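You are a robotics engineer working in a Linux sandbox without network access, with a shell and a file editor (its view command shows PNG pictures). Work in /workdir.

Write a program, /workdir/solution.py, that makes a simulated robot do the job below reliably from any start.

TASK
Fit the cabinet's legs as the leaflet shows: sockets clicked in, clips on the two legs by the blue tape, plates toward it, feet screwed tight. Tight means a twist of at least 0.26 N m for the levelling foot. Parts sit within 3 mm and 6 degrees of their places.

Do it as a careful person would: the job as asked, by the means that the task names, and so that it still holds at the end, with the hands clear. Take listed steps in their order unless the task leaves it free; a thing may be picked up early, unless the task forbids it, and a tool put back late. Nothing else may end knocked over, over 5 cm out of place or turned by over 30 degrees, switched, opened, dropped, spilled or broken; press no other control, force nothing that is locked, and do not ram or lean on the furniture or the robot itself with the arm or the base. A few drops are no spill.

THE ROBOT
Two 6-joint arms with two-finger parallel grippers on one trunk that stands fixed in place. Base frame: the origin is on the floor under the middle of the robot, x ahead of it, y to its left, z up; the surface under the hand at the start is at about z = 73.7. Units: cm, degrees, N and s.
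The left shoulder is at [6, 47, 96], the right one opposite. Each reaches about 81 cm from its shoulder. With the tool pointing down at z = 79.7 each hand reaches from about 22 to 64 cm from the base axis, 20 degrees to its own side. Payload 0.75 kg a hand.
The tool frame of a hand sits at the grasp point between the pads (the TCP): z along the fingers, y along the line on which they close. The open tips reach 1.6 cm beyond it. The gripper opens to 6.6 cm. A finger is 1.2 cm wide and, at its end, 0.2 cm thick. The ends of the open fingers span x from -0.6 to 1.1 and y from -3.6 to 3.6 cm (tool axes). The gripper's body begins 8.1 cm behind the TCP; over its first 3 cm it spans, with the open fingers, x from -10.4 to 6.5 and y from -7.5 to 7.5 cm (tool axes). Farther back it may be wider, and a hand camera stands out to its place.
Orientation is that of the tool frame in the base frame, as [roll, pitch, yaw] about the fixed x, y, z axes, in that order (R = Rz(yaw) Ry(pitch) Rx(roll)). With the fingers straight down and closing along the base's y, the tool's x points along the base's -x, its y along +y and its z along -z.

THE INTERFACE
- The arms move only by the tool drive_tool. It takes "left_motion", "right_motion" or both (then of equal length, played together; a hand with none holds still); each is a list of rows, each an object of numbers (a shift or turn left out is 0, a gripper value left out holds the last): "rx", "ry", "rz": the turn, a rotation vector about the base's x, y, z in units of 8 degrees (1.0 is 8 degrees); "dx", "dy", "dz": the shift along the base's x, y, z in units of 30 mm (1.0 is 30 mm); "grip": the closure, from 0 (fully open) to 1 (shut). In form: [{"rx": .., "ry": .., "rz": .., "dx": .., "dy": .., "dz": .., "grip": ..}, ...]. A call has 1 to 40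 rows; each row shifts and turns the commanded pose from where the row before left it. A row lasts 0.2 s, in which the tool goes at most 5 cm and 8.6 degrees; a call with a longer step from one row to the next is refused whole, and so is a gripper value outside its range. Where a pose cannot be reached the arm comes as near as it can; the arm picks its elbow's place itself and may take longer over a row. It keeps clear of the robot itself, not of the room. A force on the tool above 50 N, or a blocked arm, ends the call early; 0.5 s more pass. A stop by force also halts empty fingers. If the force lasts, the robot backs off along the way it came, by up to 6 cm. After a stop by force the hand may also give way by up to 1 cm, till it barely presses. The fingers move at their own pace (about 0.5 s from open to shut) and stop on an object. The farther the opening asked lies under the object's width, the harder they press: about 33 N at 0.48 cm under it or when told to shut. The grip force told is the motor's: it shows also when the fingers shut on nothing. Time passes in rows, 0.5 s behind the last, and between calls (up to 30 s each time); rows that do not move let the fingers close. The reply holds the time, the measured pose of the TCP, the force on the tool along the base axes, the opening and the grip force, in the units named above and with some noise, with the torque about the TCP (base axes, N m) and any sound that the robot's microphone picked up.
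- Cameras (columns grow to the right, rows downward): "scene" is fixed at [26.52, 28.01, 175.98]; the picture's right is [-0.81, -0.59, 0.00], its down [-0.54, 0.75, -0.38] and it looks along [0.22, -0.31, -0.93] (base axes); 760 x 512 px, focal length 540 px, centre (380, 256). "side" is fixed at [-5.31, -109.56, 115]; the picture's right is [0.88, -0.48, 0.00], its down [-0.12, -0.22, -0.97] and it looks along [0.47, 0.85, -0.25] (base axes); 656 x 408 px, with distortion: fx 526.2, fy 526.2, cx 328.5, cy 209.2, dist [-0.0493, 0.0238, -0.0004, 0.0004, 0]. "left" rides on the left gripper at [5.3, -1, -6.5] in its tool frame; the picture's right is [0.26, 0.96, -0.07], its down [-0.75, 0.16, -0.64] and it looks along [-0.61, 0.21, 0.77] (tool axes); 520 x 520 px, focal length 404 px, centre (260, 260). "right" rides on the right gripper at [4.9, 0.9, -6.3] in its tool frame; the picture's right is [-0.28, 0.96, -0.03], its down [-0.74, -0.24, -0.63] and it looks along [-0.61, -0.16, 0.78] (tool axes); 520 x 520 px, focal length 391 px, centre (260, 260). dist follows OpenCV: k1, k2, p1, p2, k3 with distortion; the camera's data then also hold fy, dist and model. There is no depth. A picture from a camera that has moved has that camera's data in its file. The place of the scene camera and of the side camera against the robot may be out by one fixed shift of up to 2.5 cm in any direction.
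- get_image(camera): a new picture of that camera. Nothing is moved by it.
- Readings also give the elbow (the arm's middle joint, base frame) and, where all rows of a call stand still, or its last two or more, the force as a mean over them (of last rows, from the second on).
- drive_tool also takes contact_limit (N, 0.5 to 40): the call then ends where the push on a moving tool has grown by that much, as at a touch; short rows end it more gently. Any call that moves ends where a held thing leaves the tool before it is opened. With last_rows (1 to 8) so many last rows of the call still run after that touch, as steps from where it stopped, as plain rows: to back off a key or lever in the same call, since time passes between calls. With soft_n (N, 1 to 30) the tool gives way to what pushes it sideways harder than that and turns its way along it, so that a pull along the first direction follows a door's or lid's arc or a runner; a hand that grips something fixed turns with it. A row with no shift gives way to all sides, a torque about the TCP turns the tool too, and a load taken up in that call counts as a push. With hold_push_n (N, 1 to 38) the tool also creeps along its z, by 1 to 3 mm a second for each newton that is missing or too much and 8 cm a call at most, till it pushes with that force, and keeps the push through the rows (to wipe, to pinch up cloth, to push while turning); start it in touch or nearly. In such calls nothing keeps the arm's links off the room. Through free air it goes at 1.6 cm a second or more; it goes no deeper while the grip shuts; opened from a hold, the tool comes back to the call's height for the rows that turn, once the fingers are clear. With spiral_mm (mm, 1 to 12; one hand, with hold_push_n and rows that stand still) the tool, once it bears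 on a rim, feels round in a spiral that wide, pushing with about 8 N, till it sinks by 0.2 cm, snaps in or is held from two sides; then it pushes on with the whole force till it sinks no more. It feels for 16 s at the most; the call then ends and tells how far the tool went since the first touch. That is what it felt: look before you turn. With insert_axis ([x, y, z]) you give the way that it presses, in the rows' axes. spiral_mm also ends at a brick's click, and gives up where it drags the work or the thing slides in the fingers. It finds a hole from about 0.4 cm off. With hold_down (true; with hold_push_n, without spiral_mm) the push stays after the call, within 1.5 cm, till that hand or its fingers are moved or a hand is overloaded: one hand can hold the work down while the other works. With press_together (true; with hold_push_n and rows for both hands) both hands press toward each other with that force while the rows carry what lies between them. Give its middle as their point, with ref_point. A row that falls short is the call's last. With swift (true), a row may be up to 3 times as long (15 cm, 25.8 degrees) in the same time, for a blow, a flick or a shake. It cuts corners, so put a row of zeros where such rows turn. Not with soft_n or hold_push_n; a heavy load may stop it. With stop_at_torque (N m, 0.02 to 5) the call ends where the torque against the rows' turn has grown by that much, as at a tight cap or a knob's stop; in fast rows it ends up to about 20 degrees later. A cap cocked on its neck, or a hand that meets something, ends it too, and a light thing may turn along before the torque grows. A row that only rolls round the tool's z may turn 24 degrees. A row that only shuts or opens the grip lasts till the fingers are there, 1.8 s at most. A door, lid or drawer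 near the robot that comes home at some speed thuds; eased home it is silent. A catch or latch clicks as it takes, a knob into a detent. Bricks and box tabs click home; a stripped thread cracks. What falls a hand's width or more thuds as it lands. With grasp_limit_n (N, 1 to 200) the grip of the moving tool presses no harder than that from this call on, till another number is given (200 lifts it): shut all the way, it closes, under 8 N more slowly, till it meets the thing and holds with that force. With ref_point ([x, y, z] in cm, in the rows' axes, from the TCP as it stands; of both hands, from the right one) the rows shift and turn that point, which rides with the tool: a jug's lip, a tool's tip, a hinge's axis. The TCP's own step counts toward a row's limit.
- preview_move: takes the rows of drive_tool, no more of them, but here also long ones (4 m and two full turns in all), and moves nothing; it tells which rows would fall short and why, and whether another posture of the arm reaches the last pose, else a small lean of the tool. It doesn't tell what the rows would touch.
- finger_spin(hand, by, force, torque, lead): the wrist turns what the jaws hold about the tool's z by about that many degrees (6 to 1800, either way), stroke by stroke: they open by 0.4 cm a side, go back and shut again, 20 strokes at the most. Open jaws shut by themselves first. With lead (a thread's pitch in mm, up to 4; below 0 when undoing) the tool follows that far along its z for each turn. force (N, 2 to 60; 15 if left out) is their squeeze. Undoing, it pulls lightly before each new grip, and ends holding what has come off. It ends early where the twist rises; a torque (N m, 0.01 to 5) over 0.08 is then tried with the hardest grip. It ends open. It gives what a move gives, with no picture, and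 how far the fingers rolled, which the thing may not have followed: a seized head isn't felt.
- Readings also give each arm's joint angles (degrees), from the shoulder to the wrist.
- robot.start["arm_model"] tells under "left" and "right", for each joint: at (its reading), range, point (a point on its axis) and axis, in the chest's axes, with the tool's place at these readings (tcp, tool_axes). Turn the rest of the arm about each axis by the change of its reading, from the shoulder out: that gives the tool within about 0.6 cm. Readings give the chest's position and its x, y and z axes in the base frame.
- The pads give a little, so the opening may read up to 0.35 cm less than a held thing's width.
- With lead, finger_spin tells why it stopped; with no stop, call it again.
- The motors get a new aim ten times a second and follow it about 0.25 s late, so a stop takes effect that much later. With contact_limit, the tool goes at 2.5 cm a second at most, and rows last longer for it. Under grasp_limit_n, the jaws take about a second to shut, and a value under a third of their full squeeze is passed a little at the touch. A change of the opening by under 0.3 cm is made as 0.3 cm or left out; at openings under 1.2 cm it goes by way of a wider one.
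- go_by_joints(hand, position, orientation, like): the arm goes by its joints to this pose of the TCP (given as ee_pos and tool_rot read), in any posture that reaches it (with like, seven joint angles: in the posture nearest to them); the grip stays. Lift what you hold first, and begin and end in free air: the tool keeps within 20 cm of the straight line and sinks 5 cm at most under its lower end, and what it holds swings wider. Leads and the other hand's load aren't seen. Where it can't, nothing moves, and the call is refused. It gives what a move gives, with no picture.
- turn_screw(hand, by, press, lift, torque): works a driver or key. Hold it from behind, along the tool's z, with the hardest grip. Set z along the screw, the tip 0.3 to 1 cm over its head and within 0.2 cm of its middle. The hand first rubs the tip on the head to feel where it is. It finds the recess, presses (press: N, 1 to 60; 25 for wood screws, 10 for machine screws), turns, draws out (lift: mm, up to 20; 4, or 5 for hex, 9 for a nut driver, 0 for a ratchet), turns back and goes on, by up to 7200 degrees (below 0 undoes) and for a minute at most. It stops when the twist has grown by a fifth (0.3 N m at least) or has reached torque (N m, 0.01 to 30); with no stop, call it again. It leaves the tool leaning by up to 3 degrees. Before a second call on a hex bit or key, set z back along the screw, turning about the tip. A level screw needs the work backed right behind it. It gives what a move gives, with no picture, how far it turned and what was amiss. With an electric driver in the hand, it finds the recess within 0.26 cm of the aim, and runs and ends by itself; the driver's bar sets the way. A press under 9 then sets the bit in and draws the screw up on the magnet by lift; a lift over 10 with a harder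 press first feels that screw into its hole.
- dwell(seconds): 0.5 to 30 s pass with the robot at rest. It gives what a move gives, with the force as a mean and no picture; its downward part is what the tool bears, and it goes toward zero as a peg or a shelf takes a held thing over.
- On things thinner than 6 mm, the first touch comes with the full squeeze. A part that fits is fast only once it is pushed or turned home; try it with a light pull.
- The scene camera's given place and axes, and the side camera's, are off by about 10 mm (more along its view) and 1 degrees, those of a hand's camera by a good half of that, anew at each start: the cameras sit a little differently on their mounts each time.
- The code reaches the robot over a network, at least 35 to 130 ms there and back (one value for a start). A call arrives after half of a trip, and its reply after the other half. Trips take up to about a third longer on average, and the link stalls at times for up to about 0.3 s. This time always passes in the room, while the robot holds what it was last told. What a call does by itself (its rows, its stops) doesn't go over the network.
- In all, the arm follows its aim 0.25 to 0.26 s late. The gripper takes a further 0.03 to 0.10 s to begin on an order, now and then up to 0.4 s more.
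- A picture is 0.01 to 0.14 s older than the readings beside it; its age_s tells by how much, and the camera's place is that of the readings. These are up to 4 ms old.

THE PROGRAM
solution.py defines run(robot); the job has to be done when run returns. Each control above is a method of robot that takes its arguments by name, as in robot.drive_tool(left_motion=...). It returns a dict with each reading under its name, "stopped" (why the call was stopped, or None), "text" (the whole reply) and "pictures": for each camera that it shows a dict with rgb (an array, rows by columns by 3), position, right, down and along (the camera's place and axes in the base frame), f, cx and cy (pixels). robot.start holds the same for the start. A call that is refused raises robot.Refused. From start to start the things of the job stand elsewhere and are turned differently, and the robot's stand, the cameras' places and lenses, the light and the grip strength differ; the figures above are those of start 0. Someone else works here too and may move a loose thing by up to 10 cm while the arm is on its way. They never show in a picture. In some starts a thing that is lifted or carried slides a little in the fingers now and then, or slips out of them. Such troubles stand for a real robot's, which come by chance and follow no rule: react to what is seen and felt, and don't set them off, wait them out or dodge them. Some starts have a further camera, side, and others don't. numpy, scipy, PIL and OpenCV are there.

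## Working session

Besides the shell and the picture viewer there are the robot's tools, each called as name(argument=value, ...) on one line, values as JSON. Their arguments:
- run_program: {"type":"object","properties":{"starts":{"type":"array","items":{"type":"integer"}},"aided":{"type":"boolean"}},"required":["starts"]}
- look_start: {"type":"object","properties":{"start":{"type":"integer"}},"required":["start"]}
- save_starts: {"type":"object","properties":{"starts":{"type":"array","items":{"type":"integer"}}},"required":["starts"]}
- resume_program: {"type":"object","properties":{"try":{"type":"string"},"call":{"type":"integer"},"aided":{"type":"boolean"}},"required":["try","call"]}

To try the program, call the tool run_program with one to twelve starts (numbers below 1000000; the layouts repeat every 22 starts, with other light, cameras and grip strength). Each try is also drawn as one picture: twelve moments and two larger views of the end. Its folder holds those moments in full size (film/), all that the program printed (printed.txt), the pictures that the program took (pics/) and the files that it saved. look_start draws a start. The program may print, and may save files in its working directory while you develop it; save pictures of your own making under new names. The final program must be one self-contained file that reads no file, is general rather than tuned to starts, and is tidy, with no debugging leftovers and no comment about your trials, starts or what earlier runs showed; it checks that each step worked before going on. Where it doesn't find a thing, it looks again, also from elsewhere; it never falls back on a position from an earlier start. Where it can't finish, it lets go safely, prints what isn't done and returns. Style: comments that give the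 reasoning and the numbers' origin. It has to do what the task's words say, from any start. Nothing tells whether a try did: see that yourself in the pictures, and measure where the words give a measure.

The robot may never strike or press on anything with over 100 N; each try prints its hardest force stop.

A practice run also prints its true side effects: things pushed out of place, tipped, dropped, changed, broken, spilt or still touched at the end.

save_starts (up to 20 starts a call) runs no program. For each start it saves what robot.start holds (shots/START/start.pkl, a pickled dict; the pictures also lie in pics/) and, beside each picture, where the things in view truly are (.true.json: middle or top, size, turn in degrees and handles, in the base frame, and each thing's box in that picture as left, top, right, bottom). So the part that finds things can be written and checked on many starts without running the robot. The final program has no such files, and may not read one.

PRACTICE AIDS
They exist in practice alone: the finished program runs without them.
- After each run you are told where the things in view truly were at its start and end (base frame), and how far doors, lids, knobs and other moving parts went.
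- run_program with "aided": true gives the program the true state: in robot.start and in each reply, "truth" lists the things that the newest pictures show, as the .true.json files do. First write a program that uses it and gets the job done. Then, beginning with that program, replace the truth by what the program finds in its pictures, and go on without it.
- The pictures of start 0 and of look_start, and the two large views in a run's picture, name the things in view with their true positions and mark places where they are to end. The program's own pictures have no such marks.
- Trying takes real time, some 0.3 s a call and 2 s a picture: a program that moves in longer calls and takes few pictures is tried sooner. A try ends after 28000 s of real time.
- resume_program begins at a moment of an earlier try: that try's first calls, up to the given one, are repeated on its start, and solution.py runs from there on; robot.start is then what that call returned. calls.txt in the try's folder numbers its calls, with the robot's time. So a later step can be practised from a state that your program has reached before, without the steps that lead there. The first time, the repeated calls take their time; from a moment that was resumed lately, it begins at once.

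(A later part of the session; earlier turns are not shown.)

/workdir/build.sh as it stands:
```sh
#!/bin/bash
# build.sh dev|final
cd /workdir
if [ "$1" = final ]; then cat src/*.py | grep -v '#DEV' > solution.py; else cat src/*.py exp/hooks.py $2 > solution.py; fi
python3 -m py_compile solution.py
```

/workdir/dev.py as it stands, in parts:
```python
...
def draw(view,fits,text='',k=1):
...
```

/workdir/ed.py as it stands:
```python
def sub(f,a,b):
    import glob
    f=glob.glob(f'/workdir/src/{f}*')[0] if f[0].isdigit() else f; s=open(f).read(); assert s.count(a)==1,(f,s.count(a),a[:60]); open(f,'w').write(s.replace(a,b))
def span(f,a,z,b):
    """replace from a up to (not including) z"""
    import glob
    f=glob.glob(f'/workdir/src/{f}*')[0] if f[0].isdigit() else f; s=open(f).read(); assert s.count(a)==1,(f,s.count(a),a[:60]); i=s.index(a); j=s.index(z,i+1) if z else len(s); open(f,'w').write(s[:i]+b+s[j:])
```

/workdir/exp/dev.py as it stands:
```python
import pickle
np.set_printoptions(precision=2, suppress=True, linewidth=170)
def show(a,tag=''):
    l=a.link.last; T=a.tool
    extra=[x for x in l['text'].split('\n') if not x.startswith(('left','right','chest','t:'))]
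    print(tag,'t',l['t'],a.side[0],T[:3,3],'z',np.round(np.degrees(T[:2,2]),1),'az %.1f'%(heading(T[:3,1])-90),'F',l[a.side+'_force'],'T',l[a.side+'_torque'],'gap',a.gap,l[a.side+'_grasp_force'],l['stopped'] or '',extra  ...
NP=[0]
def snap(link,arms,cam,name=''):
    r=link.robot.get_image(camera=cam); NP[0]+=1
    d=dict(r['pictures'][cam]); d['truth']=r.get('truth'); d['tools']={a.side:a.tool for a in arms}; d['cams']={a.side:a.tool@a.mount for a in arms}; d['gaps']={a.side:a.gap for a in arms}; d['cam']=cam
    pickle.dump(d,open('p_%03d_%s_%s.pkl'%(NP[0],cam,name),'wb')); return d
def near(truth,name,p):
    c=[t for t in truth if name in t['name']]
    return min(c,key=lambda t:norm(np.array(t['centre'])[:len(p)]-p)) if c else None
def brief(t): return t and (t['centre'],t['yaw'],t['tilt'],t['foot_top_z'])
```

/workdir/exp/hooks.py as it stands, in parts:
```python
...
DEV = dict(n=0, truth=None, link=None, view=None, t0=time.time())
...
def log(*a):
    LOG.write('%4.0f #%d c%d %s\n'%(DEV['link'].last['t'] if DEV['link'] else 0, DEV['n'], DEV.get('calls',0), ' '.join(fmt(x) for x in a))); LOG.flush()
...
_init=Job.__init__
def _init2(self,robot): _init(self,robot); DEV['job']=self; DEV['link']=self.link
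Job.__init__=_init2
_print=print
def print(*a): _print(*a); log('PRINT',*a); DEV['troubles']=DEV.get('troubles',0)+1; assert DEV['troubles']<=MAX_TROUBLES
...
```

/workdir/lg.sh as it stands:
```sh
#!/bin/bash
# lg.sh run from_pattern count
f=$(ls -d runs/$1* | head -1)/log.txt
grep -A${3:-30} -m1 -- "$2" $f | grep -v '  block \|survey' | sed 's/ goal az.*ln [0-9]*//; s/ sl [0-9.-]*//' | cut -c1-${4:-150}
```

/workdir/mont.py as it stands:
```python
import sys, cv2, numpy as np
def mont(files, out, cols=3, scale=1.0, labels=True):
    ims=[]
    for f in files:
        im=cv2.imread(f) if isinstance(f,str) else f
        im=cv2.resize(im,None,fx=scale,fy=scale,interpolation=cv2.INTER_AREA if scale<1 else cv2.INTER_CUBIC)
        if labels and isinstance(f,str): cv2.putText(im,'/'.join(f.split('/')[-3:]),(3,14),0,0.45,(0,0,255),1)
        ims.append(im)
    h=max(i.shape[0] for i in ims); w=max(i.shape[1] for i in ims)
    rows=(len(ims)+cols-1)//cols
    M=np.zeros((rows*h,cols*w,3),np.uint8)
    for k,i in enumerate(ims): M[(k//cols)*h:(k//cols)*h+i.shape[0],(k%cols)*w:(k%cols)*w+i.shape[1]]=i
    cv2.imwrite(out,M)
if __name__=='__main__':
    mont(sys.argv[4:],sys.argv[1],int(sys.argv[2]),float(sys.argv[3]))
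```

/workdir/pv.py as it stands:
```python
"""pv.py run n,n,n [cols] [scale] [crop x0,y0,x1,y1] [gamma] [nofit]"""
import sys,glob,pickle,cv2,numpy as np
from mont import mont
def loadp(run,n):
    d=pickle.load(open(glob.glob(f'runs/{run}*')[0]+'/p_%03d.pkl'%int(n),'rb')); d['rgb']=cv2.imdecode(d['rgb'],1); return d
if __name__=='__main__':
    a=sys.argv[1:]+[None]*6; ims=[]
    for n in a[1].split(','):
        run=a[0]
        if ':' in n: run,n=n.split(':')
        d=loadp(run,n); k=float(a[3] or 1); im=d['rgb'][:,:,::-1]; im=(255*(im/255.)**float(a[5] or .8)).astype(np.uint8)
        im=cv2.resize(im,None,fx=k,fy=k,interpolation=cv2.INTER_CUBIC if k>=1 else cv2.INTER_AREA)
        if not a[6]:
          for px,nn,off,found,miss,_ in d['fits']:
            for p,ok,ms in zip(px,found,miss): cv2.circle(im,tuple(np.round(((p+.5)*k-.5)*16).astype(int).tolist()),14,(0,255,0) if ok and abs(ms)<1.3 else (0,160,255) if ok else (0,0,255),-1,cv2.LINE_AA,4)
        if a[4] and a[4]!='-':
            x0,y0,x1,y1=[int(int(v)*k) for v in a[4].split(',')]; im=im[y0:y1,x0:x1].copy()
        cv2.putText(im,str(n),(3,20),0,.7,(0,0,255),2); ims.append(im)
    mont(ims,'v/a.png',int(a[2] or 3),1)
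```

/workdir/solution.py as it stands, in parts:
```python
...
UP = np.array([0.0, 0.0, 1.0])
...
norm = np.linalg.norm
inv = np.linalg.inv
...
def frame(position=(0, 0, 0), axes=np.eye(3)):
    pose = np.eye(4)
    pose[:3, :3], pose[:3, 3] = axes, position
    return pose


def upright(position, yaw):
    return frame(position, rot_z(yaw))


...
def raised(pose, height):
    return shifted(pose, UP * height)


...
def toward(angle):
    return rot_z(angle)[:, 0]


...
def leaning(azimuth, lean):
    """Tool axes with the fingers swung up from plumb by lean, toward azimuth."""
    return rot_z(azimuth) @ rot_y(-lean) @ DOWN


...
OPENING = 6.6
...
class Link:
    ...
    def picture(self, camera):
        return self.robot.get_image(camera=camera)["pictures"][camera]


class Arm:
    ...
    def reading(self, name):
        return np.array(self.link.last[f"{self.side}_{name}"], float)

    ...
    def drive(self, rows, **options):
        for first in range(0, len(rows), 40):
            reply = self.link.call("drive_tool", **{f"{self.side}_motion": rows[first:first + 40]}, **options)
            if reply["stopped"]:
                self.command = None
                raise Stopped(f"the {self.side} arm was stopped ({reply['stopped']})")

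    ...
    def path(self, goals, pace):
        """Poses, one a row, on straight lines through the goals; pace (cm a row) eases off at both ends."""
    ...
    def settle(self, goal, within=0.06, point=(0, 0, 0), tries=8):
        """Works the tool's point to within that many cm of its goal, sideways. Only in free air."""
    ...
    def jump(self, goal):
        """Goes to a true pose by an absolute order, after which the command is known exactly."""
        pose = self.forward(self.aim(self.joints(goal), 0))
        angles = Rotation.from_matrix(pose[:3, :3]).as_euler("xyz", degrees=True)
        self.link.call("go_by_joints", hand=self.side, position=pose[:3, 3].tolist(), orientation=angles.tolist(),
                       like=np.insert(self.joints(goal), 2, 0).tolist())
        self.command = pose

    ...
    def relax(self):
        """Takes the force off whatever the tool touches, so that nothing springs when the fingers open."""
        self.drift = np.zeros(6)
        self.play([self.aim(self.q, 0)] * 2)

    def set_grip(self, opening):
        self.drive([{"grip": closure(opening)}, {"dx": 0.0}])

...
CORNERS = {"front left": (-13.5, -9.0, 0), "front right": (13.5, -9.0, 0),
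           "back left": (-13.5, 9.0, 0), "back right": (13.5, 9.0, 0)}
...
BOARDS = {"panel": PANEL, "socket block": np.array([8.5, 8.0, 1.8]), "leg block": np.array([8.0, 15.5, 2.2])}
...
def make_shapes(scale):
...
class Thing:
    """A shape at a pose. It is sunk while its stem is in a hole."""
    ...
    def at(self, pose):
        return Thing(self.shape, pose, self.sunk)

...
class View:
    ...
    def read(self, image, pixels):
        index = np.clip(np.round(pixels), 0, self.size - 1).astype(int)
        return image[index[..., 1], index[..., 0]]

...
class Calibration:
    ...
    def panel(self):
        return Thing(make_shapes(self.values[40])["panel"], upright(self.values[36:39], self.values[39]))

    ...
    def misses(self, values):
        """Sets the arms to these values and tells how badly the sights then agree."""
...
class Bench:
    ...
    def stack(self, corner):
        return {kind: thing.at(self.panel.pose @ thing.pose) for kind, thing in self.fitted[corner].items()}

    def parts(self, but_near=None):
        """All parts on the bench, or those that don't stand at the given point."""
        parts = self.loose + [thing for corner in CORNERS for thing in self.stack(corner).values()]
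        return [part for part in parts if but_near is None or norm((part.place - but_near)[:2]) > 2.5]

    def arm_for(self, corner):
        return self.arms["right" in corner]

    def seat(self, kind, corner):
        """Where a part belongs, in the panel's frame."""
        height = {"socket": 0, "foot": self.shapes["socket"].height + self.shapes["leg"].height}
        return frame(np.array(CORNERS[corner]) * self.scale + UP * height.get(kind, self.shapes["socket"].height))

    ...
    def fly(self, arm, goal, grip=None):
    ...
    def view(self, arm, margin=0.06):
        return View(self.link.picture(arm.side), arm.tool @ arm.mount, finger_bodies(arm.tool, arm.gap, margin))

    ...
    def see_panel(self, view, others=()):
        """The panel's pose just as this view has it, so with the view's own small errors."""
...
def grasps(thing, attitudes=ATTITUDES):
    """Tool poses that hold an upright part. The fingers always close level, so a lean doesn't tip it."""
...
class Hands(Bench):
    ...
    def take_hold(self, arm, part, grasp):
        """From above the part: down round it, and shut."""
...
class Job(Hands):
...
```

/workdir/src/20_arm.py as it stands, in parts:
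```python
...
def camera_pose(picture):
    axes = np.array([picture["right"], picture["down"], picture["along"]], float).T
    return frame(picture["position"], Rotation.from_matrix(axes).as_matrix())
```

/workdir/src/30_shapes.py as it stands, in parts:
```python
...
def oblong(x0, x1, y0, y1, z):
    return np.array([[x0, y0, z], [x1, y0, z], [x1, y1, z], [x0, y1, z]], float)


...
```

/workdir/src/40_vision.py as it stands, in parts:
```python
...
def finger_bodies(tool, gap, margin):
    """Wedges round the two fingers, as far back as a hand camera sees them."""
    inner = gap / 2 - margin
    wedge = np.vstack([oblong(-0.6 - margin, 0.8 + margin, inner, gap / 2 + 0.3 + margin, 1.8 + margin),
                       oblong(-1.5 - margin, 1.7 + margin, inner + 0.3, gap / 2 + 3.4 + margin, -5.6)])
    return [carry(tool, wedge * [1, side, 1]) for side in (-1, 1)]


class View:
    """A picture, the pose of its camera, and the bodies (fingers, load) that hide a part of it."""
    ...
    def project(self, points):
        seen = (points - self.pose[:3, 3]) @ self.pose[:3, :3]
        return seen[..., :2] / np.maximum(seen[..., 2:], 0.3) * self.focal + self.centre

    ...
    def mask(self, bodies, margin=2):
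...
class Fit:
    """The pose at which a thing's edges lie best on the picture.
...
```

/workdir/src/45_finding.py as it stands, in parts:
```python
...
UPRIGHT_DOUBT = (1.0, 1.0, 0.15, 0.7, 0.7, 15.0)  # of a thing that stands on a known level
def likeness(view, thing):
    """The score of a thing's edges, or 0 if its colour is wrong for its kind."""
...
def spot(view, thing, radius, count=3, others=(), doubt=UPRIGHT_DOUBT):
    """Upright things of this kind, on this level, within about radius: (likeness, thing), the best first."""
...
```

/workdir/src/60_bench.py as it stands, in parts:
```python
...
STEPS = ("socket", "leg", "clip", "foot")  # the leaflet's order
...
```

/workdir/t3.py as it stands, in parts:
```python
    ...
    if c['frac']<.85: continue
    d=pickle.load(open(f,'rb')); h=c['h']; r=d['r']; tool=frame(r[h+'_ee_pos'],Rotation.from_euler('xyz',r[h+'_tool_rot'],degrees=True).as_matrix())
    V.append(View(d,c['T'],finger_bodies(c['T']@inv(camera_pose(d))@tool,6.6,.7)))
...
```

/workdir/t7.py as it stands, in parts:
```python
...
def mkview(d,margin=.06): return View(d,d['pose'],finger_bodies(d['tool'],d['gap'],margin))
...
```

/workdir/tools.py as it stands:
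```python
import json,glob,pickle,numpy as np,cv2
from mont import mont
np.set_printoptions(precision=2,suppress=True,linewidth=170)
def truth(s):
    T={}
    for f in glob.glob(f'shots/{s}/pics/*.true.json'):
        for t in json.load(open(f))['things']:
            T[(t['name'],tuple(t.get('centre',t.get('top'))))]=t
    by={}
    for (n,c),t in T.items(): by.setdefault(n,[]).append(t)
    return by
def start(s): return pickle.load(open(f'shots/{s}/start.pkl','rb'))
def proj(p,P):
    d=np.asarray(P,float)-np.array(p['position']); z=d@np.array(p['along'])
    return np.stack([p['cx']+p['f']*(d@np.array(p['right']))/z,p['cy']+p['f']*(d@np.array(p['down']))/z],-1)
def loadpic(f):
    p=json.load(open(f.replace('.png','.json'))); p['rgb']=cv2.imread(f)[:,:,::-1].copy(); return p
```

```bash
cd /workdir && cat > mkresume.py <<'E'
"""mkresume.py RUN CALL [main.py]: builds solution.py to go on from that call. Uses s_CALL.pkl if there, else log + last picture."""
import sys,glob,pickle,base64,re,os,subprocess,numpy as np
run,call=sys.argv[1],int(sys.argv[2]); D=glob.glob(f'runs/{run}*')[0]; start=int(re.search(r'start(\d+)',D)[1])
if os.path.exists(f'{D}/s_{call}.pkl'): st=pickle.load(open(f'{D}/s_{call}.pkl','rb'))
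else:
    L=open(D+'/log.txt').read().split('\n'); L=[l for l in L if (m:=re.match(r' *\d+ #(\d+) c(\d+)',l)) and int(m[2])<=call]
    n=int(re.match(r' *\d+ #(\d+)',L[-1])[1]); d=pickle.load(open(D+'/p_%03d.pkl'%n,'rb'))
    S=sorted(glob.glob(D+'/s_*.pkl'))
    if S: st=pickle.load(open(S[-1],'rb'))
    else:
        s=pickle.load(open(f'shots/{start}/start.pkl','rb'))
        for p in s['pictures'].values(): p['rgb']=p['rgb'].shape
        v=np.array([float(x) for x in re.search(r'calibrated \[(.*?)\]','\n'.join(L))[1].split()]); e=re.search(r'survey (\S+) (\S+)','\n'.join(L))
        st=dict(start=s,values=v,edge=(float(e[1]),float(e[2])))
    st.update(things=d['things'],scale=d['scale'],tight=set())
    if 'scene_pose' not in st:
        st['scene_pose']=[p['pose'] for k in range(n,0,-1) for p in [pickle.load(open(D+'/p_%03d.pkl'%k,'rb'))] if p['cam']=='scene'][0]
open('/tmp/res.py','w').write(f'STATE=pickle.loads(__import__("base64").b64decode({base64.b64encode(pickle.dumps(st))!r}))\n'+(open(sys.argv[3]).read() if len(sys.argv)>3 else ''))
subprocess.run(['./build.sh','dev','/tmp/res.py'])
E
python3 - <<'E'
from ed import *
sub('exp/hooks.py',"""def _init2(self,robot): _init(self,robot); DEV['job']=self; DEV['link']=self.link
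""","""STATE=None
class _Proxy:
    def __init__(s,robot):
        s._r=robot; first=dict(STATE['start']); first['pictures']={k:dict(p,rgb=np.zeros(p['rgb'],np.uint8)) for k,p in first['pictures'].items()}; s.start=first
    def __getattr__(s,k): return getattr(s._r,k)
def _init2(self,robot):
    _init(self,_Proxy(robot) if STATE else robot); DEV['job']=self; DEV['link']=self.link
    if not STATE: return
    self.link.call('dwell',seconds=.5); self.shapes=make_shapes(STATE['scale']); self.scene_pose=STATE['scene_pose']; self.tight=set(STATE['tight'])
    if 'values' in STATE:
        v=STATE['values']; Calibration(self.arms,np.eye(4),1).misses(v); self.home=upright(v[36:39],v[39]); x,y=STATE['edge']; self.edge=upright(toward(y)*x/toward(y)[0]+UP*(v[38]-1.8*v[40]),y)
    else:
        self.home,self.edge=STATE['home'],STATE['edge']
        for a,s in zip(self.arms,STATE['arms']): a.zero,a.base,a.mount,a.trim=s
    for kind,pose,sunk in STATE['things']:
        t=Thing(self.shapes[kind],pose,sunk)
        if kind=='panel': self.panel=t
        elif kind in BOARDS: self.blocks[kind]=t
        else:
            local=inv(self.panel.pose)@pose; c=[c for c in CORNERS if norm((local-self.seat(kind,c))[:2,3])<.3]
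            if c: self.fitted[c[0]][kind]=t.at(local)
            else: self.loose.append(t)
    for a in self.arms: a.jump(a.tool)
_attempt=Job.attempt
def _attempt2(self,*a,**k):
    if self.edge is not None:
        s=dict(self.link.robot.start); s.pop('truth',0); s['pictures']={k:dict(p,rgb=np.shape(p['rgb'])) for k,p in s['pictures'].items()}
        pickle.dump(dict(start=s,scale=self.scale,scene_pose=self.scene_pose,tight=self.tight,home=getattr(self,'home',None),edge=self.edge,arms=[(a.zero,a.base,a.mount,a.trim) for a in self.arms],
          things=[(t.kind,t.pose,t.sunk) for t in self.boards+self.parts()]),open('s_%d.pkl'%DEV.get('calls',0),'wb'))
    return _attempt(self,*a,**k)
Job.attempt=_attempt2
""")
E
cat > exp/r1.py <<'E'
def _work(self):
    corner='back right'; a=self.arm_for(corner)
    def show(t): log(t,a,'F',a.reading('force'),'G',float(a.reading('grasp_force')))
    def tru(t):
        self.view(a); log(t,[(x['centre'],x['yaw'],x['tilt']) for x in DEV['truth'] if 'panel' in x['name'] or 'foot' in x['name'] and x['centre'][2]>80])
    self.see_panel(self.view(a)); foot=self.stack(corner)['foot']; foot.pose=upright([48.40,-11.75,85.08],0)
    for depth in (0,-1.0):
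        g=raised(grasps(foot,frame(axes=leaning(150,0))),depth-.3)
        self.fly(a,raised(g,5),OPENING); self.take_hold(a,foot,g); a.relax(); show('held')
        for k in range(10): a.drive([{'rz':-1/8},{'dx':0.}]); show('step')
        tru('stepped'); a.relax(); show('relaxed')
        for name,rows in (('short3',[{'rz':-3/8}]*8),('short8',[{'rz':-1}]*4),('long8',[{'rz':-1}]*26)):
            if name=='long8' and depth==0: continue
            try: a.drive(rows,stop_at_torque=.25)
            except Stopped as e: log(str(e)[:110])
            show(name)
            for k in range(2): a.drive([{'dx':0.}]*3); show('rest')
            tru(name); a.set_grip(OPENING); a.jump(g); a.settle(g); a.set_grip(0); a.relax(); show('again')
        a.set_grip(OPENING)
Job.work=_work
E
python3 mkresume.py 016_start15 557 exp/r1.py
```

```text
(no output)
```

resume_program(try="016_start15", call=557, aided=true)

```text
start 15: the program ran to its end; ended at 934 s after 118 calls; force stops 0; side effects: lg floor hangs over the edge; picture: runs/017_start15/film.png
truly, at the start (base frame, cm): cabinet floor panel middle [51.3, 7.5, 74.5], turned -108.0 degrees; cabinet leg middle [44.0, -26.2, 78.4], turned 94.0 degrees; kick board clip middle [51.4, 42.7, 74.5], turned -43.0 degrees; cabinet leg middle [51.8, -25.6, 78.4], turned 94.0 degrees; kick board clip middle [39.5, 32.2, 74.5], turned -118.0 degrees; cabinet leg middle [59.7, -25.0, 78.4], turned -90.0 degrees; cabinet leg middle [67.5, -24.4, 78.4], turned 91.0 degrees; leg socket middle [61.9, 40.2, 76.1], turned -88.0 degrees; levelling foot middle [44.6, -34.0, 75.6], turned -154.0 degrees; leg socket middle [62.2, 31.7, 76.1], turned -88.0 degrees; levelling foot middle [52.4, -33.4, 75.6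], turned -59.0 degrees; leg socket middle [70.5, 40.6, 76.1], turned -88.0 degrees; levelling foot middle [60.3, -32.8, 75.6], turned -85.0 degrees; leg socket middle [70.8, 32.0, 76.1], turned -88.0 degrees; levelling foot middle [68.1, -32.2, 75.6], turned 47.0 degrees; leg block middle [56.1, -29.3, 74.7], turned -86.0 degrees
truly, at the end (base frame, cm): cabinet floor panel middle [40.1, 1.6, 74.5], turned -96.0 degrees; cabinet leg middle [47.3, -11.5, 80.8], turned 85.0 degrees; kick board clip middle [30.0, -10.4, 78.8], turned -95.0 degrees; cabinet leg middle [30.4, -10.4, 80.6], turned 84.0 degrees; kick board clip middle [32.4, 15.3, 78.8], turned -96.0 degrees; cabinet leg middle [32.9, 15.3, 80.7], turned -5.0 degrees; cabinet leg middle [49.8, 13.5, 80.6], turned 174.0 degrees; leg socket middle [32.9, 15.2, 76.1], turned -96.0 degrees; levelling foot middle [47.3, -11.2, 85.1], turned 31.0 degrees; leg socket middle [49.9, 13.5, 76.1], turned -96.0 degrees; levelling foot middle [52.4, -33.4, 75.6], turned -59.0 degrees; leg socket middle [47.4, -11.8, 76.2], turned -96.0 degrees; levelling foot middle [60.3, -32.8, 75.6], turned -85.0 degrees; leg socket middle [30.4, -10.3, 76.1], turned -96.0 degrees; levelling foot middle [68.1, -32.2, 75.6], turned 47.0 degrees
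Not done: back right foot, front right foot, back left foot, front left foot
```

```bash
cd /workdir && ./lg.sh 017 "panel" 90 170 | cut -d' ' -f4-
```

```text
c4   panel sup 1.00/45 [-0.07 -0.05 -0.00 -0.00 0.01 -0.06]
c4   fused [0.02 0.04 -0.09 -0.03 0.05 0.02] panel[40.54 1.70 75.11] y-94 t0.1 (err[0.04 0.10 -0.24] y0 T0)
c13 held r[48.57 -11.65 87.12] az 150 ln 0 Fz -0 Tz 0.03 gap 4.38 F [4.40 3.00 -0.50] G 32.80
c14 step r[48.58 -11.65 87.12] az 149 ln 1 Fz -0 Tz 0.11 gap 4.38 F [3.60 3.00 -0.20] G 33.40
c15 step r[48.58 -11.66 87.12] az 149 ln 1 Fz -0 Tz 0.16 gap 4.38 F [2.50 2.90 -0.20] G 32.60
c16 step r[48.57 -11.64 87.12] az 147 ln 1 Fz 0 Tz 0.18 gap 4.38 F [3.40 2.80 0.20] G 33.00
c17 step r[48.57 -11.65 87.11] az 147 ln 1 Fz 1 Tz 0.21 gap 4.38 F [4.70 3.20 0.90] G 33.20
c18 step r[48.57 -11.65 87.11] az 146 ln 1 Fz -0 Tz 0.27 gap 4.38 F [4.50 1.90 -0.10] G 32.80
c19 step r[48.56 -11.64 87.11] az 145 ln 1 Fz -0 Tz 0.39 gap 4.38 F [4.20 2.80 -0.20] G 33.10
c20 step r[48.55 -11.64 87.11] az 144 ln 1 Fz 0 Tz 0.57 gap 4.38 F [-2.90 -3.30 0.50] G 33.20
c21 step r[48.52 -11.63 87.11] az 144 ln 1 Fz 0 Tz 0.78 gap 4.38 F [-2.50 -3.80 0.20] G 33.70
c22 step r[48.52 -11.63 87.12] az 143 ln 1 Fz 1 Tz 0.98 gap 4.38 F [-2.10 -3.70 0.80] G 33.50
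c23 step r[48.51 -11.65 87.11] az 142 ln 1 Fz 1 Tz 1.05 gap 4.38 F [-3.60 -4.30 1.30] G 33.30
c24 stepped [([40.5, 1.6, 74.5], -94.0, 0), ([48.4, -11.6, 85.1], 25.0, 2)]
c25 relaxed r[48.53 -11.83 87.13] az 134 ln 2 Fz -1 Tz 0.76 gap 4.35 F [-8.50 -9.40 -0.60] G 32.30
c26 short3 r[48.46 -12.03 87.42] az 108 ln 3 Fz 0 Tz 0.22 gap 3.72 F [-7.60 -8.30 0.10] G 33.00
c27 rest r[48.46 -12.02 87.42] az 108 ln 3 Fz 0 Tz 0.27 gap 3.72 F [-8.20 -7.90 0.50] G 32.70
c28 rest r[48.46 -12.02 87.42] az 108 ln 3 Fz -1 Tz 0.25 gap 3.72 F [-8.40 -7.90 -0.80] G 32.40
c29 short3 [([40.4, 1.6, 74.5], -94.0, 0), ([48.0, -10.8, 85.3], 29.0, 6)]
c41 again r[48.19 -11.86 86.43] az 150 ln 1 Fz -1 Tz -0.07 gap 4.35 F [6.80 6.50 -0.60] G 32.50
c42 the right arm was stopped (stopped in row 3 (right hand): the torque grew by the amount asked; the commanded p
c42 short8 r[48.07 -11.89 86.45] az 143 ln 1 Fz 0 Tz -0.11 gap 4.32 F [-2.30 -1.50 0.00] G 32.30
c43 rest r[48.07 -11.89 86.45] az 143 ln 1 Fz 0 Tz -0.08 gap 4.32 F [-2.40 -2.10 0.10] G 32.50
c44 rest r[48.07 -11.89 86.45] az 143 ln 1 Fz 0 Tz -0.10 gap 4.32 F [-2.80 -2.10 0.10] G 31.90
c45 short8 [([40.3, 1.6, 74.5], -95.0, 0), ([47.6, -11.5, 85.1], 30.0, 2)]
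c54 again r[48.51 -11.67 86.93] az 150 ln 0 Fz 1 Tz 0.10 gap 4.23 F [-7.20 -7.50 0.80] G 33.00
c65 held r[48.32 -11.83 85.79] az 150 ln 0 Fz 0 Tz 0.04 gap 4.29 F [8.50 6.50 0.20] G 32.70
c66 step r[48.32 -11.83 85.78] az 149 ln 0 Fz 2 Tz 0.13 gap 4.29 F [10.80 8.40 2.00] G 33.20
c67 step r[48.28 -11.86 85.78] az 149 ln 0 Fz -0 Tz 0.13 gap 4.29 F [-4.20 -4.00 -0.10] G 32.60
c68 step r[48.29 -11.87 85.79] az 147 ln 0 Fz -0 Tz 0.15 gap 4.29 F [-1.00 -1.30 -0.40] G 32.70
c69 step r[48.28 -11.87 85.79] az 147 ln 1 Fz -1 Tz 0.22 gap 4.29 F [-1.20 -1.70 -0.60] G 32.40
c70 step r[48.27 -11.87 85.79] az 146 ln 1 Fz 0 Tz 0.31 gap 4.29 F [-0.50 -0.80 0.40] G 33.10
c71 step r[48.26 -11.88 85.80] az 145 ln 1 Fz 0 Tz 0.40 gap 4.29 F [-7.10 -6.80 0.40] G 32.80
c72 step r[48.25 -11.86 85.80] az 144 ln 1 Fz 0 Tz 0.52 gap 4.29 F [0.10 0.00 0.10] G 32.40
c73 step r[48.22 -11.88 85.83] az 144 ln 1 Fz -0 Tz 0.63 gap 4.29 F [-7.80 -7.60 -0.10] G 32.60
c74 step r[48.17 -11.90 85.83] az 143 ln 1 Fz 0 Tz 0.81 gap 4.29 F [-10.00 -9.40 0.20] G 32.80
c75 step r[48.15 -11.89 85.85] az 142 ln 1 Fz -0 Tz 0.86 gap 4.29 F [-7.60 -8.70 -0.30] G 32.20
c76 stepped [([40.3, 1.6, 74.5], -95.0, 0), ([47.6, -11.4, 85.1], 24.0, 3)]
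c77 relaxed r[48.30 -12.10 85.85] az 133 ln 2 Fz 1 Tz 0.59 gap 4.11 F [6.40 3.80 1.00] G 26.90
c78   !! ['stopped in row 8 (right hand): the held thing left the tool; the commanded pose is now the measured one']
c78 the right arm was stopped (stopped in row 8 (right hand): the held thing left the tool; the commanded pose is 
c78 short3 r[48.63 -12.52 86.44] az 108 ln 3 Fz 2 Tz -0.02 gap 0.00 F [-1.90 -2.80 1.50] G 26.00
c79 rest r[48.68 -12.59 86.43] az 108 ln 3 Fz 1 Tz -0.02 gap 0.00 F [-1.80 -2.90 1.20] G 25.90
c80 rest r[48.69 -12.59 86.43] az 108 ln 3 Fz 1 Tz -0.02 gap 0.00 F [-1.20 -1.80 1.00] G 25.70
c81 short3 [([40.2, 1.6, 74.5], -95.0, 0), ([47.5, -10.0, 85.1], 30.0, 12)]
c93 again r[48.33 -11.76 86.09] az 150 ln 0 Fz -1 Tz 0.01 gap 4.14 F [-8.00 -6.40 -0.70] G 33.30
c94 the right arm was stopped (stopped in row 3 (right hand): the torque grew by the amount asked; the commanded p
c94 short8 r[48.48 -11.98 86.09] az 140 ln 1 Fz 1 Tz -0.12 gap 3.84 F [0.50 0.30 0.60] G 32.90
c95 rest r[48.46 -12.01 86.07] az 140 ln 1 Fz -1 Tz 0.02 gap 3.84 F [-8.00 -6.60 -0.60] G 32.90
c96 rest r[48.46 -12.01 86.07] az 140 ln 1 Fz -1 Tz -0.02 gap 3.84 F [-7.10 -5.10 -0.70] G 33.10
c97 short8 [([40.2, 1.6, 74.5], -95.0, 0), ([47.3, -11.1, 85.2], 33.0, 5)]
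c104 again r[48.40 -11.71 86.24] az 150 ln 0 Fz -1 Tz 0.06 gap 4.11 F [-6.40 -5.60 -0.80] G 33.20
c105 the right arm was stopped (stopped in row 3 (right hand): the torque grew by the amount asked; the commanded p
c105 long8 r[48.42 -11.94 86.27] az 140 ln 1 Fz -0 Tz -0.16 gap 3.78 F [-5.90 -4.60 -0.10] G 32.60
c106 rest r[48.41 -11.93 86.27] az 140 ln 1 Fz 0 Tz -0.15 gap 3.78 F [-6.00 -5.30 0.20] G 32.80
c107 rest r[48.40 -11.92 86.27] az 140 ln 1 Fz -0 Tz -0.16 gap 3.78 F [-6.30 -5.00 -0.20] G 32.90
c108 long8 [([40.1, 1.6, 74.5], -96.0, 0), ([47.2, -11.0, 85.2], 33.0, 6)]
c116 again r[48.39 -11.76 85.73] az 150 ln 0 Fz -3 Tz -0.07 gap 3.99 F [-5.60 -4.80 -2.60] G 33.10
c117 == clearing the hands 0
c118 PRINT Not done: back right foot, front right foot, back left foot, front left foot
c118 real 1318.94 cpu 1.90
```

```bash
cd /workdir
grep -n "#4[2-5] " runs/016_start8/log.txt | cut -c1-200 | grep -v "survey\|block" | head -14;  grep -n "#4[1-4] " runs/016_start20/log.txt | cut -c1-200 | grep -v "survey\|block"; python3 pv.py 016_start8 45,016_start20:42,016_start20:43 3 .8
```

```text
107: 372 #42 c249   load sup 1.00/135 [-0.03 0.03 0.02 0.05 0.05 0.19] socket[54.17 -10.87 80.20] y91 t0.4 (err[0.17 -0.28 -0.07] y-0 T1)
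108: 372 #42 c249   panel sup 1.00/21 [0.07 -0.05 0.07 -0.02 -0.03 0.12]
109: 372 #42 c249   fused [0.00 0.00 0.00 0.00 0.00 0.00] panel[47.33 -0.02 76.17] y-89 t0.0 (err[0.13 -0.22 -0.01] y-0 T0)
110: 383 #42 c259   touch r[56.29 -13.23 79.61] az 45 ln 12 sl 2.5 Fz 6 Tz 0.04 gap 3.99 off[0.12 0.09 -0.15] goal az 45 ln 12
111: 384 #42 c260   circle 0.00 r[56.19 -13.38 79.03] az 45 ln 12 sl 2.7 Fz 15 Tz 0.02 gap 3.99 off[0.02 -0.06 -0.72] goal az 45 ln 12
112: 385 #42 c261   press 18 r[56.20 -13.39 78.93] az 45 ln 12 sl 2.8 Fz 20 Tz -0.20 gap 3.99 off[0.03 -0.08 0.35] goal az 45 ln 12 
113: 386 #42 c262   press 23 r[56.20 -13.40 78.89] az 45 ln 12 sl 2.8 Fz 26 Tz -0.18 gap 3.99 off[0.03 -0.08 0.31] goal az 45 ln 12 
114: 387 #42 c263   press 28 r[56.19 -13.38 78.48] az 45 ln 12 sl 2.8 Fz 28 Tz 0.00 gap 3.99 off[0.02 -0.06 -0.10] goal az 45 ln 12 heard: snap
115: 392 #43 c267   panel sup 1.00/32 [0.00 0.05 0.00 0.00 0.00 -0.04]
116: 392 #43 c267   fused [0.09 -0.03 0.07 -0.12 -0.07 -0.03] panel[47.36 -0.11 76.17] y-89 t0.1 (err[0.16 -0.31 -0.01] y-0 T0)
117: 392 #43 c267   seat sup 1.00/116 [-0.01 0.03 -0.02 0.58 0.21 0.02] socket[56.36 -13.21 76.15] y-89 t0.5 (err[0.16 -0.32 -0.01] y-0 T0)
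118: 392 #43 c267 == back right leg 0
119: 394 #44 c269   look [0.02 0.02 0.02] leg[45.61 -29.21 76.52] y96 t0.3 (err[0.12 -0.29 -0.09] y6 T0)
120: 394 #44 c269   grasp r[43.02 -31.05 88.41] az 30 ln 12 sl 21.2 Fz -1 Tz -0.06 gap 6.57 off[-2.54 -1.83 5.94] goal az 30 ln 12
103: 334 #41 c232   panel sup 1.00/35 [-0.01 -0.07 -0.00 0.02 -0.04 -0.08]
104: 334 #41 c232   fused [0.06 0.10 -0.08 -0.19 0.08 0.01] panel[41.21 -4.85 75.28] y-80 t0.2 (err[-0.19 0.25 -0.07] y1 T0)
105: 334 #41 c232   seat sup 0.98/165 [0.01 -0.00 0.03 0.22 -0.34 -0.03] socket[51.83 -16.09 75.28] y-80 t0.3 (err[-0.07 0.31 -0.01] y1 T0)
106: 334 #41 c232 == back right leg 0
107: 338 #43 c236 PRINT back right leg: the leg isn't where it was
108: 338 #43 c236 == back right leg 1
```

View /workdir/v/a.png

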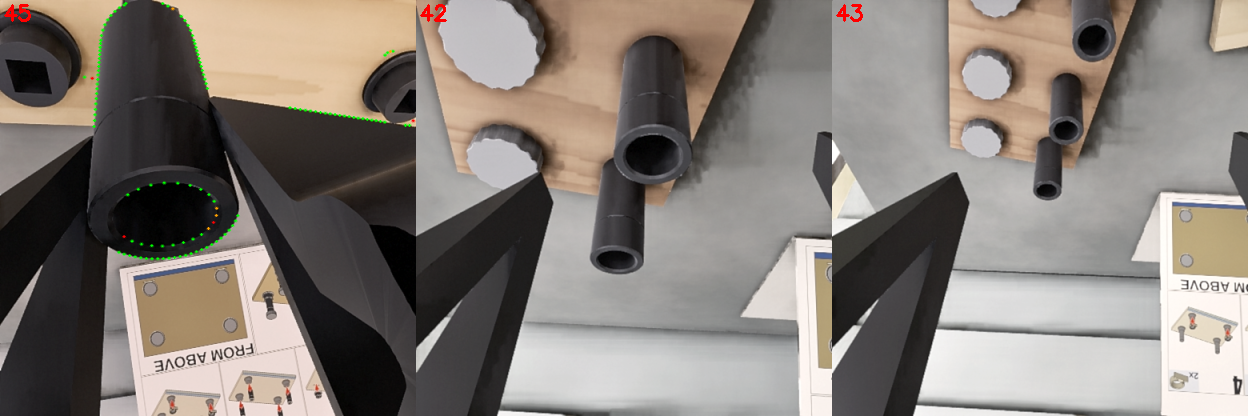

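```bash
cd /workdir && cat > t11.py <<'E'
from t7 import *
def world(d):
    S=make_shapes(d['scale']); return [Thing(S[k],p,s) for k,p,s in d['things']]
if __name__=='__main__':
  for n in (42,43):
    d=loadp('016_start20',n); v=mkview(d); W=world(d); parts=[t for t in W if t.kind in STEPS]
    for t in parts:
        if t.kind=='leg': print(n,t.place,t.sunk,v.project(t.top))
    print([t['centre'] for t in d['truth'] if t['name']=='cabinet leg'])
    part=min([t for t in parts if t.kind=='leg'],key=lambda t:norm(v.project((t.place+t.top)/2)-[290,120]))
    others=[p for p in parts if p is not part]
    print([(m,t.place) for m,t in spot(v,part,1.5,1,others)]); f=Fit(v,part,UPRIGHT_DOUBT,(10,6,4,3),others); print(f.support,f.thing.place,likeness(v,f.thing))
E
python3 t11.py; python3 pv.py 016_start8 44,45,46,47 4 .6 - .6 1
```

```text
42 [ 60.81 -33.78  75.83] True [295.7  199.02]
42 [ 45.47 -29.99  75.83] True [ 1761.06 -4032.89]
42 [ 68.51 -35.71  75.83] True [249.85 329.63]
42 [ 53.17 -31.87  75.83] True [ 416.55 -146.72]
[[45.6, -30.3, 78.4], [53.3, -32.2, 78.4], [60.9, -34.1, 78.4], [68.6, -36.0, 78.4]]
[(np.float64(0.5519688397542692), array([ 60.76, -33.81,  75.81]))]
0.7786259541984732 [ 60.78 -33.8   75.78] 0.5574178074702362
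43 [ 60.81 -33.78  75.83] True [293.48 163.26]
43 [ 45.47 -29.99  75.83] True [ 387.66 -138.35]
43 [ 68.51 -35.71  75.83] True [269.54 238.84]
43 [ 53.17 -31.87  75.83] True [328.96  50.71]
[[45.6, -30.3, 78.4], [53.3, -32.2, 78.4], [60.9, -34.1, 78.4], [68.6, -36.0, 78.4]]
[(np.float64(0.7586074548636828), array([ 60.82, -33.88,  75.86]))]
1.0 [ 60.82 -33.88  75.85] 0.759245722330999
```

View /workdir/v/a.png

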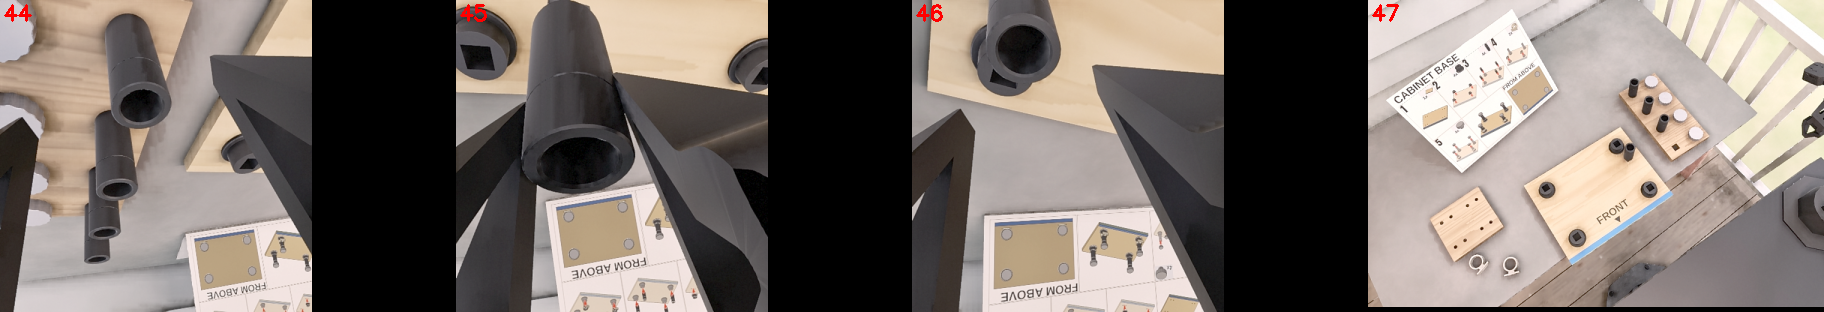

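```bash
cd /workdir && cat > /tmp/m.py <<'E'
import sys; sys.path.insert(0,'/workdir')
from dev import *
ims=[]
for s in range(26):
  st=start(s)
  for side in ('left','right'):
    p=st['pictures'][side]; T=frame(st[side+'_ee_pos'],Rotation.from_euler('xyz',st[side+'_tool_rot'],degrees=True).as_matrix())
    v=View(p,camera_pose(p),finger_bodies(T,6.6,.06)); im=draw(v,[],'')
    im=cv2.resize(im,(120,120),interpolation=cv2.INTER_AREA); cv2.putText(im,f'{s}{side[0]}',(3,14),0,.5,(0,0,255),1); ims.append(im)
    if s in(8,0,15): print(s,side,(inv(T)@v.pose)[:3,3],(inv(T)@v.pose)[:3,2])
cv2.imwrite('v/a.png',np.vstack([np.hstack(ims[i:i+13]) for i in range(0,52,13)]))
E
python3 /tmp/m.py
```

```text
0 left [ 5.28 -1.05 -6.39] [-0.61  0.22  0.76]
0 right [ 5.03  0.98 -6.32] [-0.61 -0.16  0.77]
8 left [ 5.13 -1.48 -6.26] [-0.58  0.08  0.81]
8 right [ 5.39  2.05 -6.28] [-0.65 -0.1   0.75]
15 left [ 5.04 -1.97 -6.38] [-0.63  0.14  0.76]
15 right [ 5.68  0.97 -6.63] [-0.54 -0.08  0.83]
```

View /workdir/v/a.png

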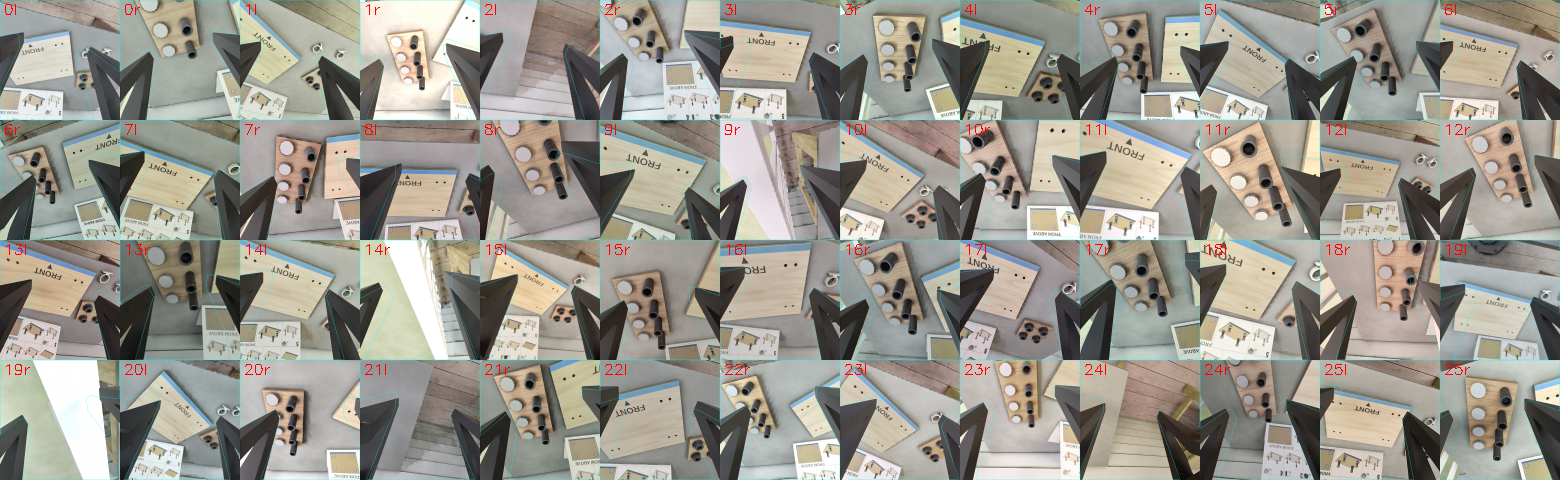

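```bash
cd /workdir && cat > /tmp/m.py <<'E'
import sys; sys.path.insert(0,'/workdir')
from t7 import *
D=[]
for run in ('015_start0','015_start3','015_start11','016_start8','016_start15','016_start20'):
  for side in ('left','right'):
    ds=[]
    for n in range(2,60):
        try: d=loadp(run,n)
        except Exception: break
        if d['cam']==side and d['gap']>6.5: ds.append(d)
    st=np.array([d['rgb'].mean(axis=2) for d in ds]); dark=np.percentile(st,70,axis=0)<105
    d=ds[-1]; D.append((View(d,inv(d['tool'])@d['pose']),dark))
def bodies(p,gap=6.6,margin=0):
    a,b,c,e,f,g,h,i,z=p
    w=np.vstack([oblong(a,b,gap/2,gap/2+c,z),oblong(e,f,gap/2+g,gap/2+h,-5.6)]); w[6,0]=i; return [w*[1,s,1] for s in(-1,1)]
def cost(p): return np.mean([2*(dk&~m)[4:-4,4:-4].mean()+.5*(m&~dk)[4:-4,4:-4].mean() for v,dk in D for m in [v.mask(bodies(p),1)]])
P=np.array([-.6,.8,.3,-1.5,1.7,.3,3.4,1.7,1.8]); b=cost(P); print(b)
for st in (.4,.4,.4,.2,.2,.2,.1,.1,.05):
    for k in range(9):
        for s in(1,-1):
            Q=P.copy(); Q[k]+=s*st; c=cost(Q)
            if c<b: b,P=c,Q; break
print(b,P)
ims=[]
for v,dk in D:
    m=v.mask(bodies(P),1); ims.append(cv2.resize((np.dstack([dk,m,dk])*255).astype(np.uint8),(130,130),interpolation=cv2.INTER_AREA))
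cv2.imwrite('v/a.png',np.hstack(ims))
E
python3 /tmp/m.py
```

```text
0.016653060913085938
0.008419195810953775 [-0.15  0.8   0.25 -2.1   1.7   0.35  3.95  2.05  1.6 ]
```

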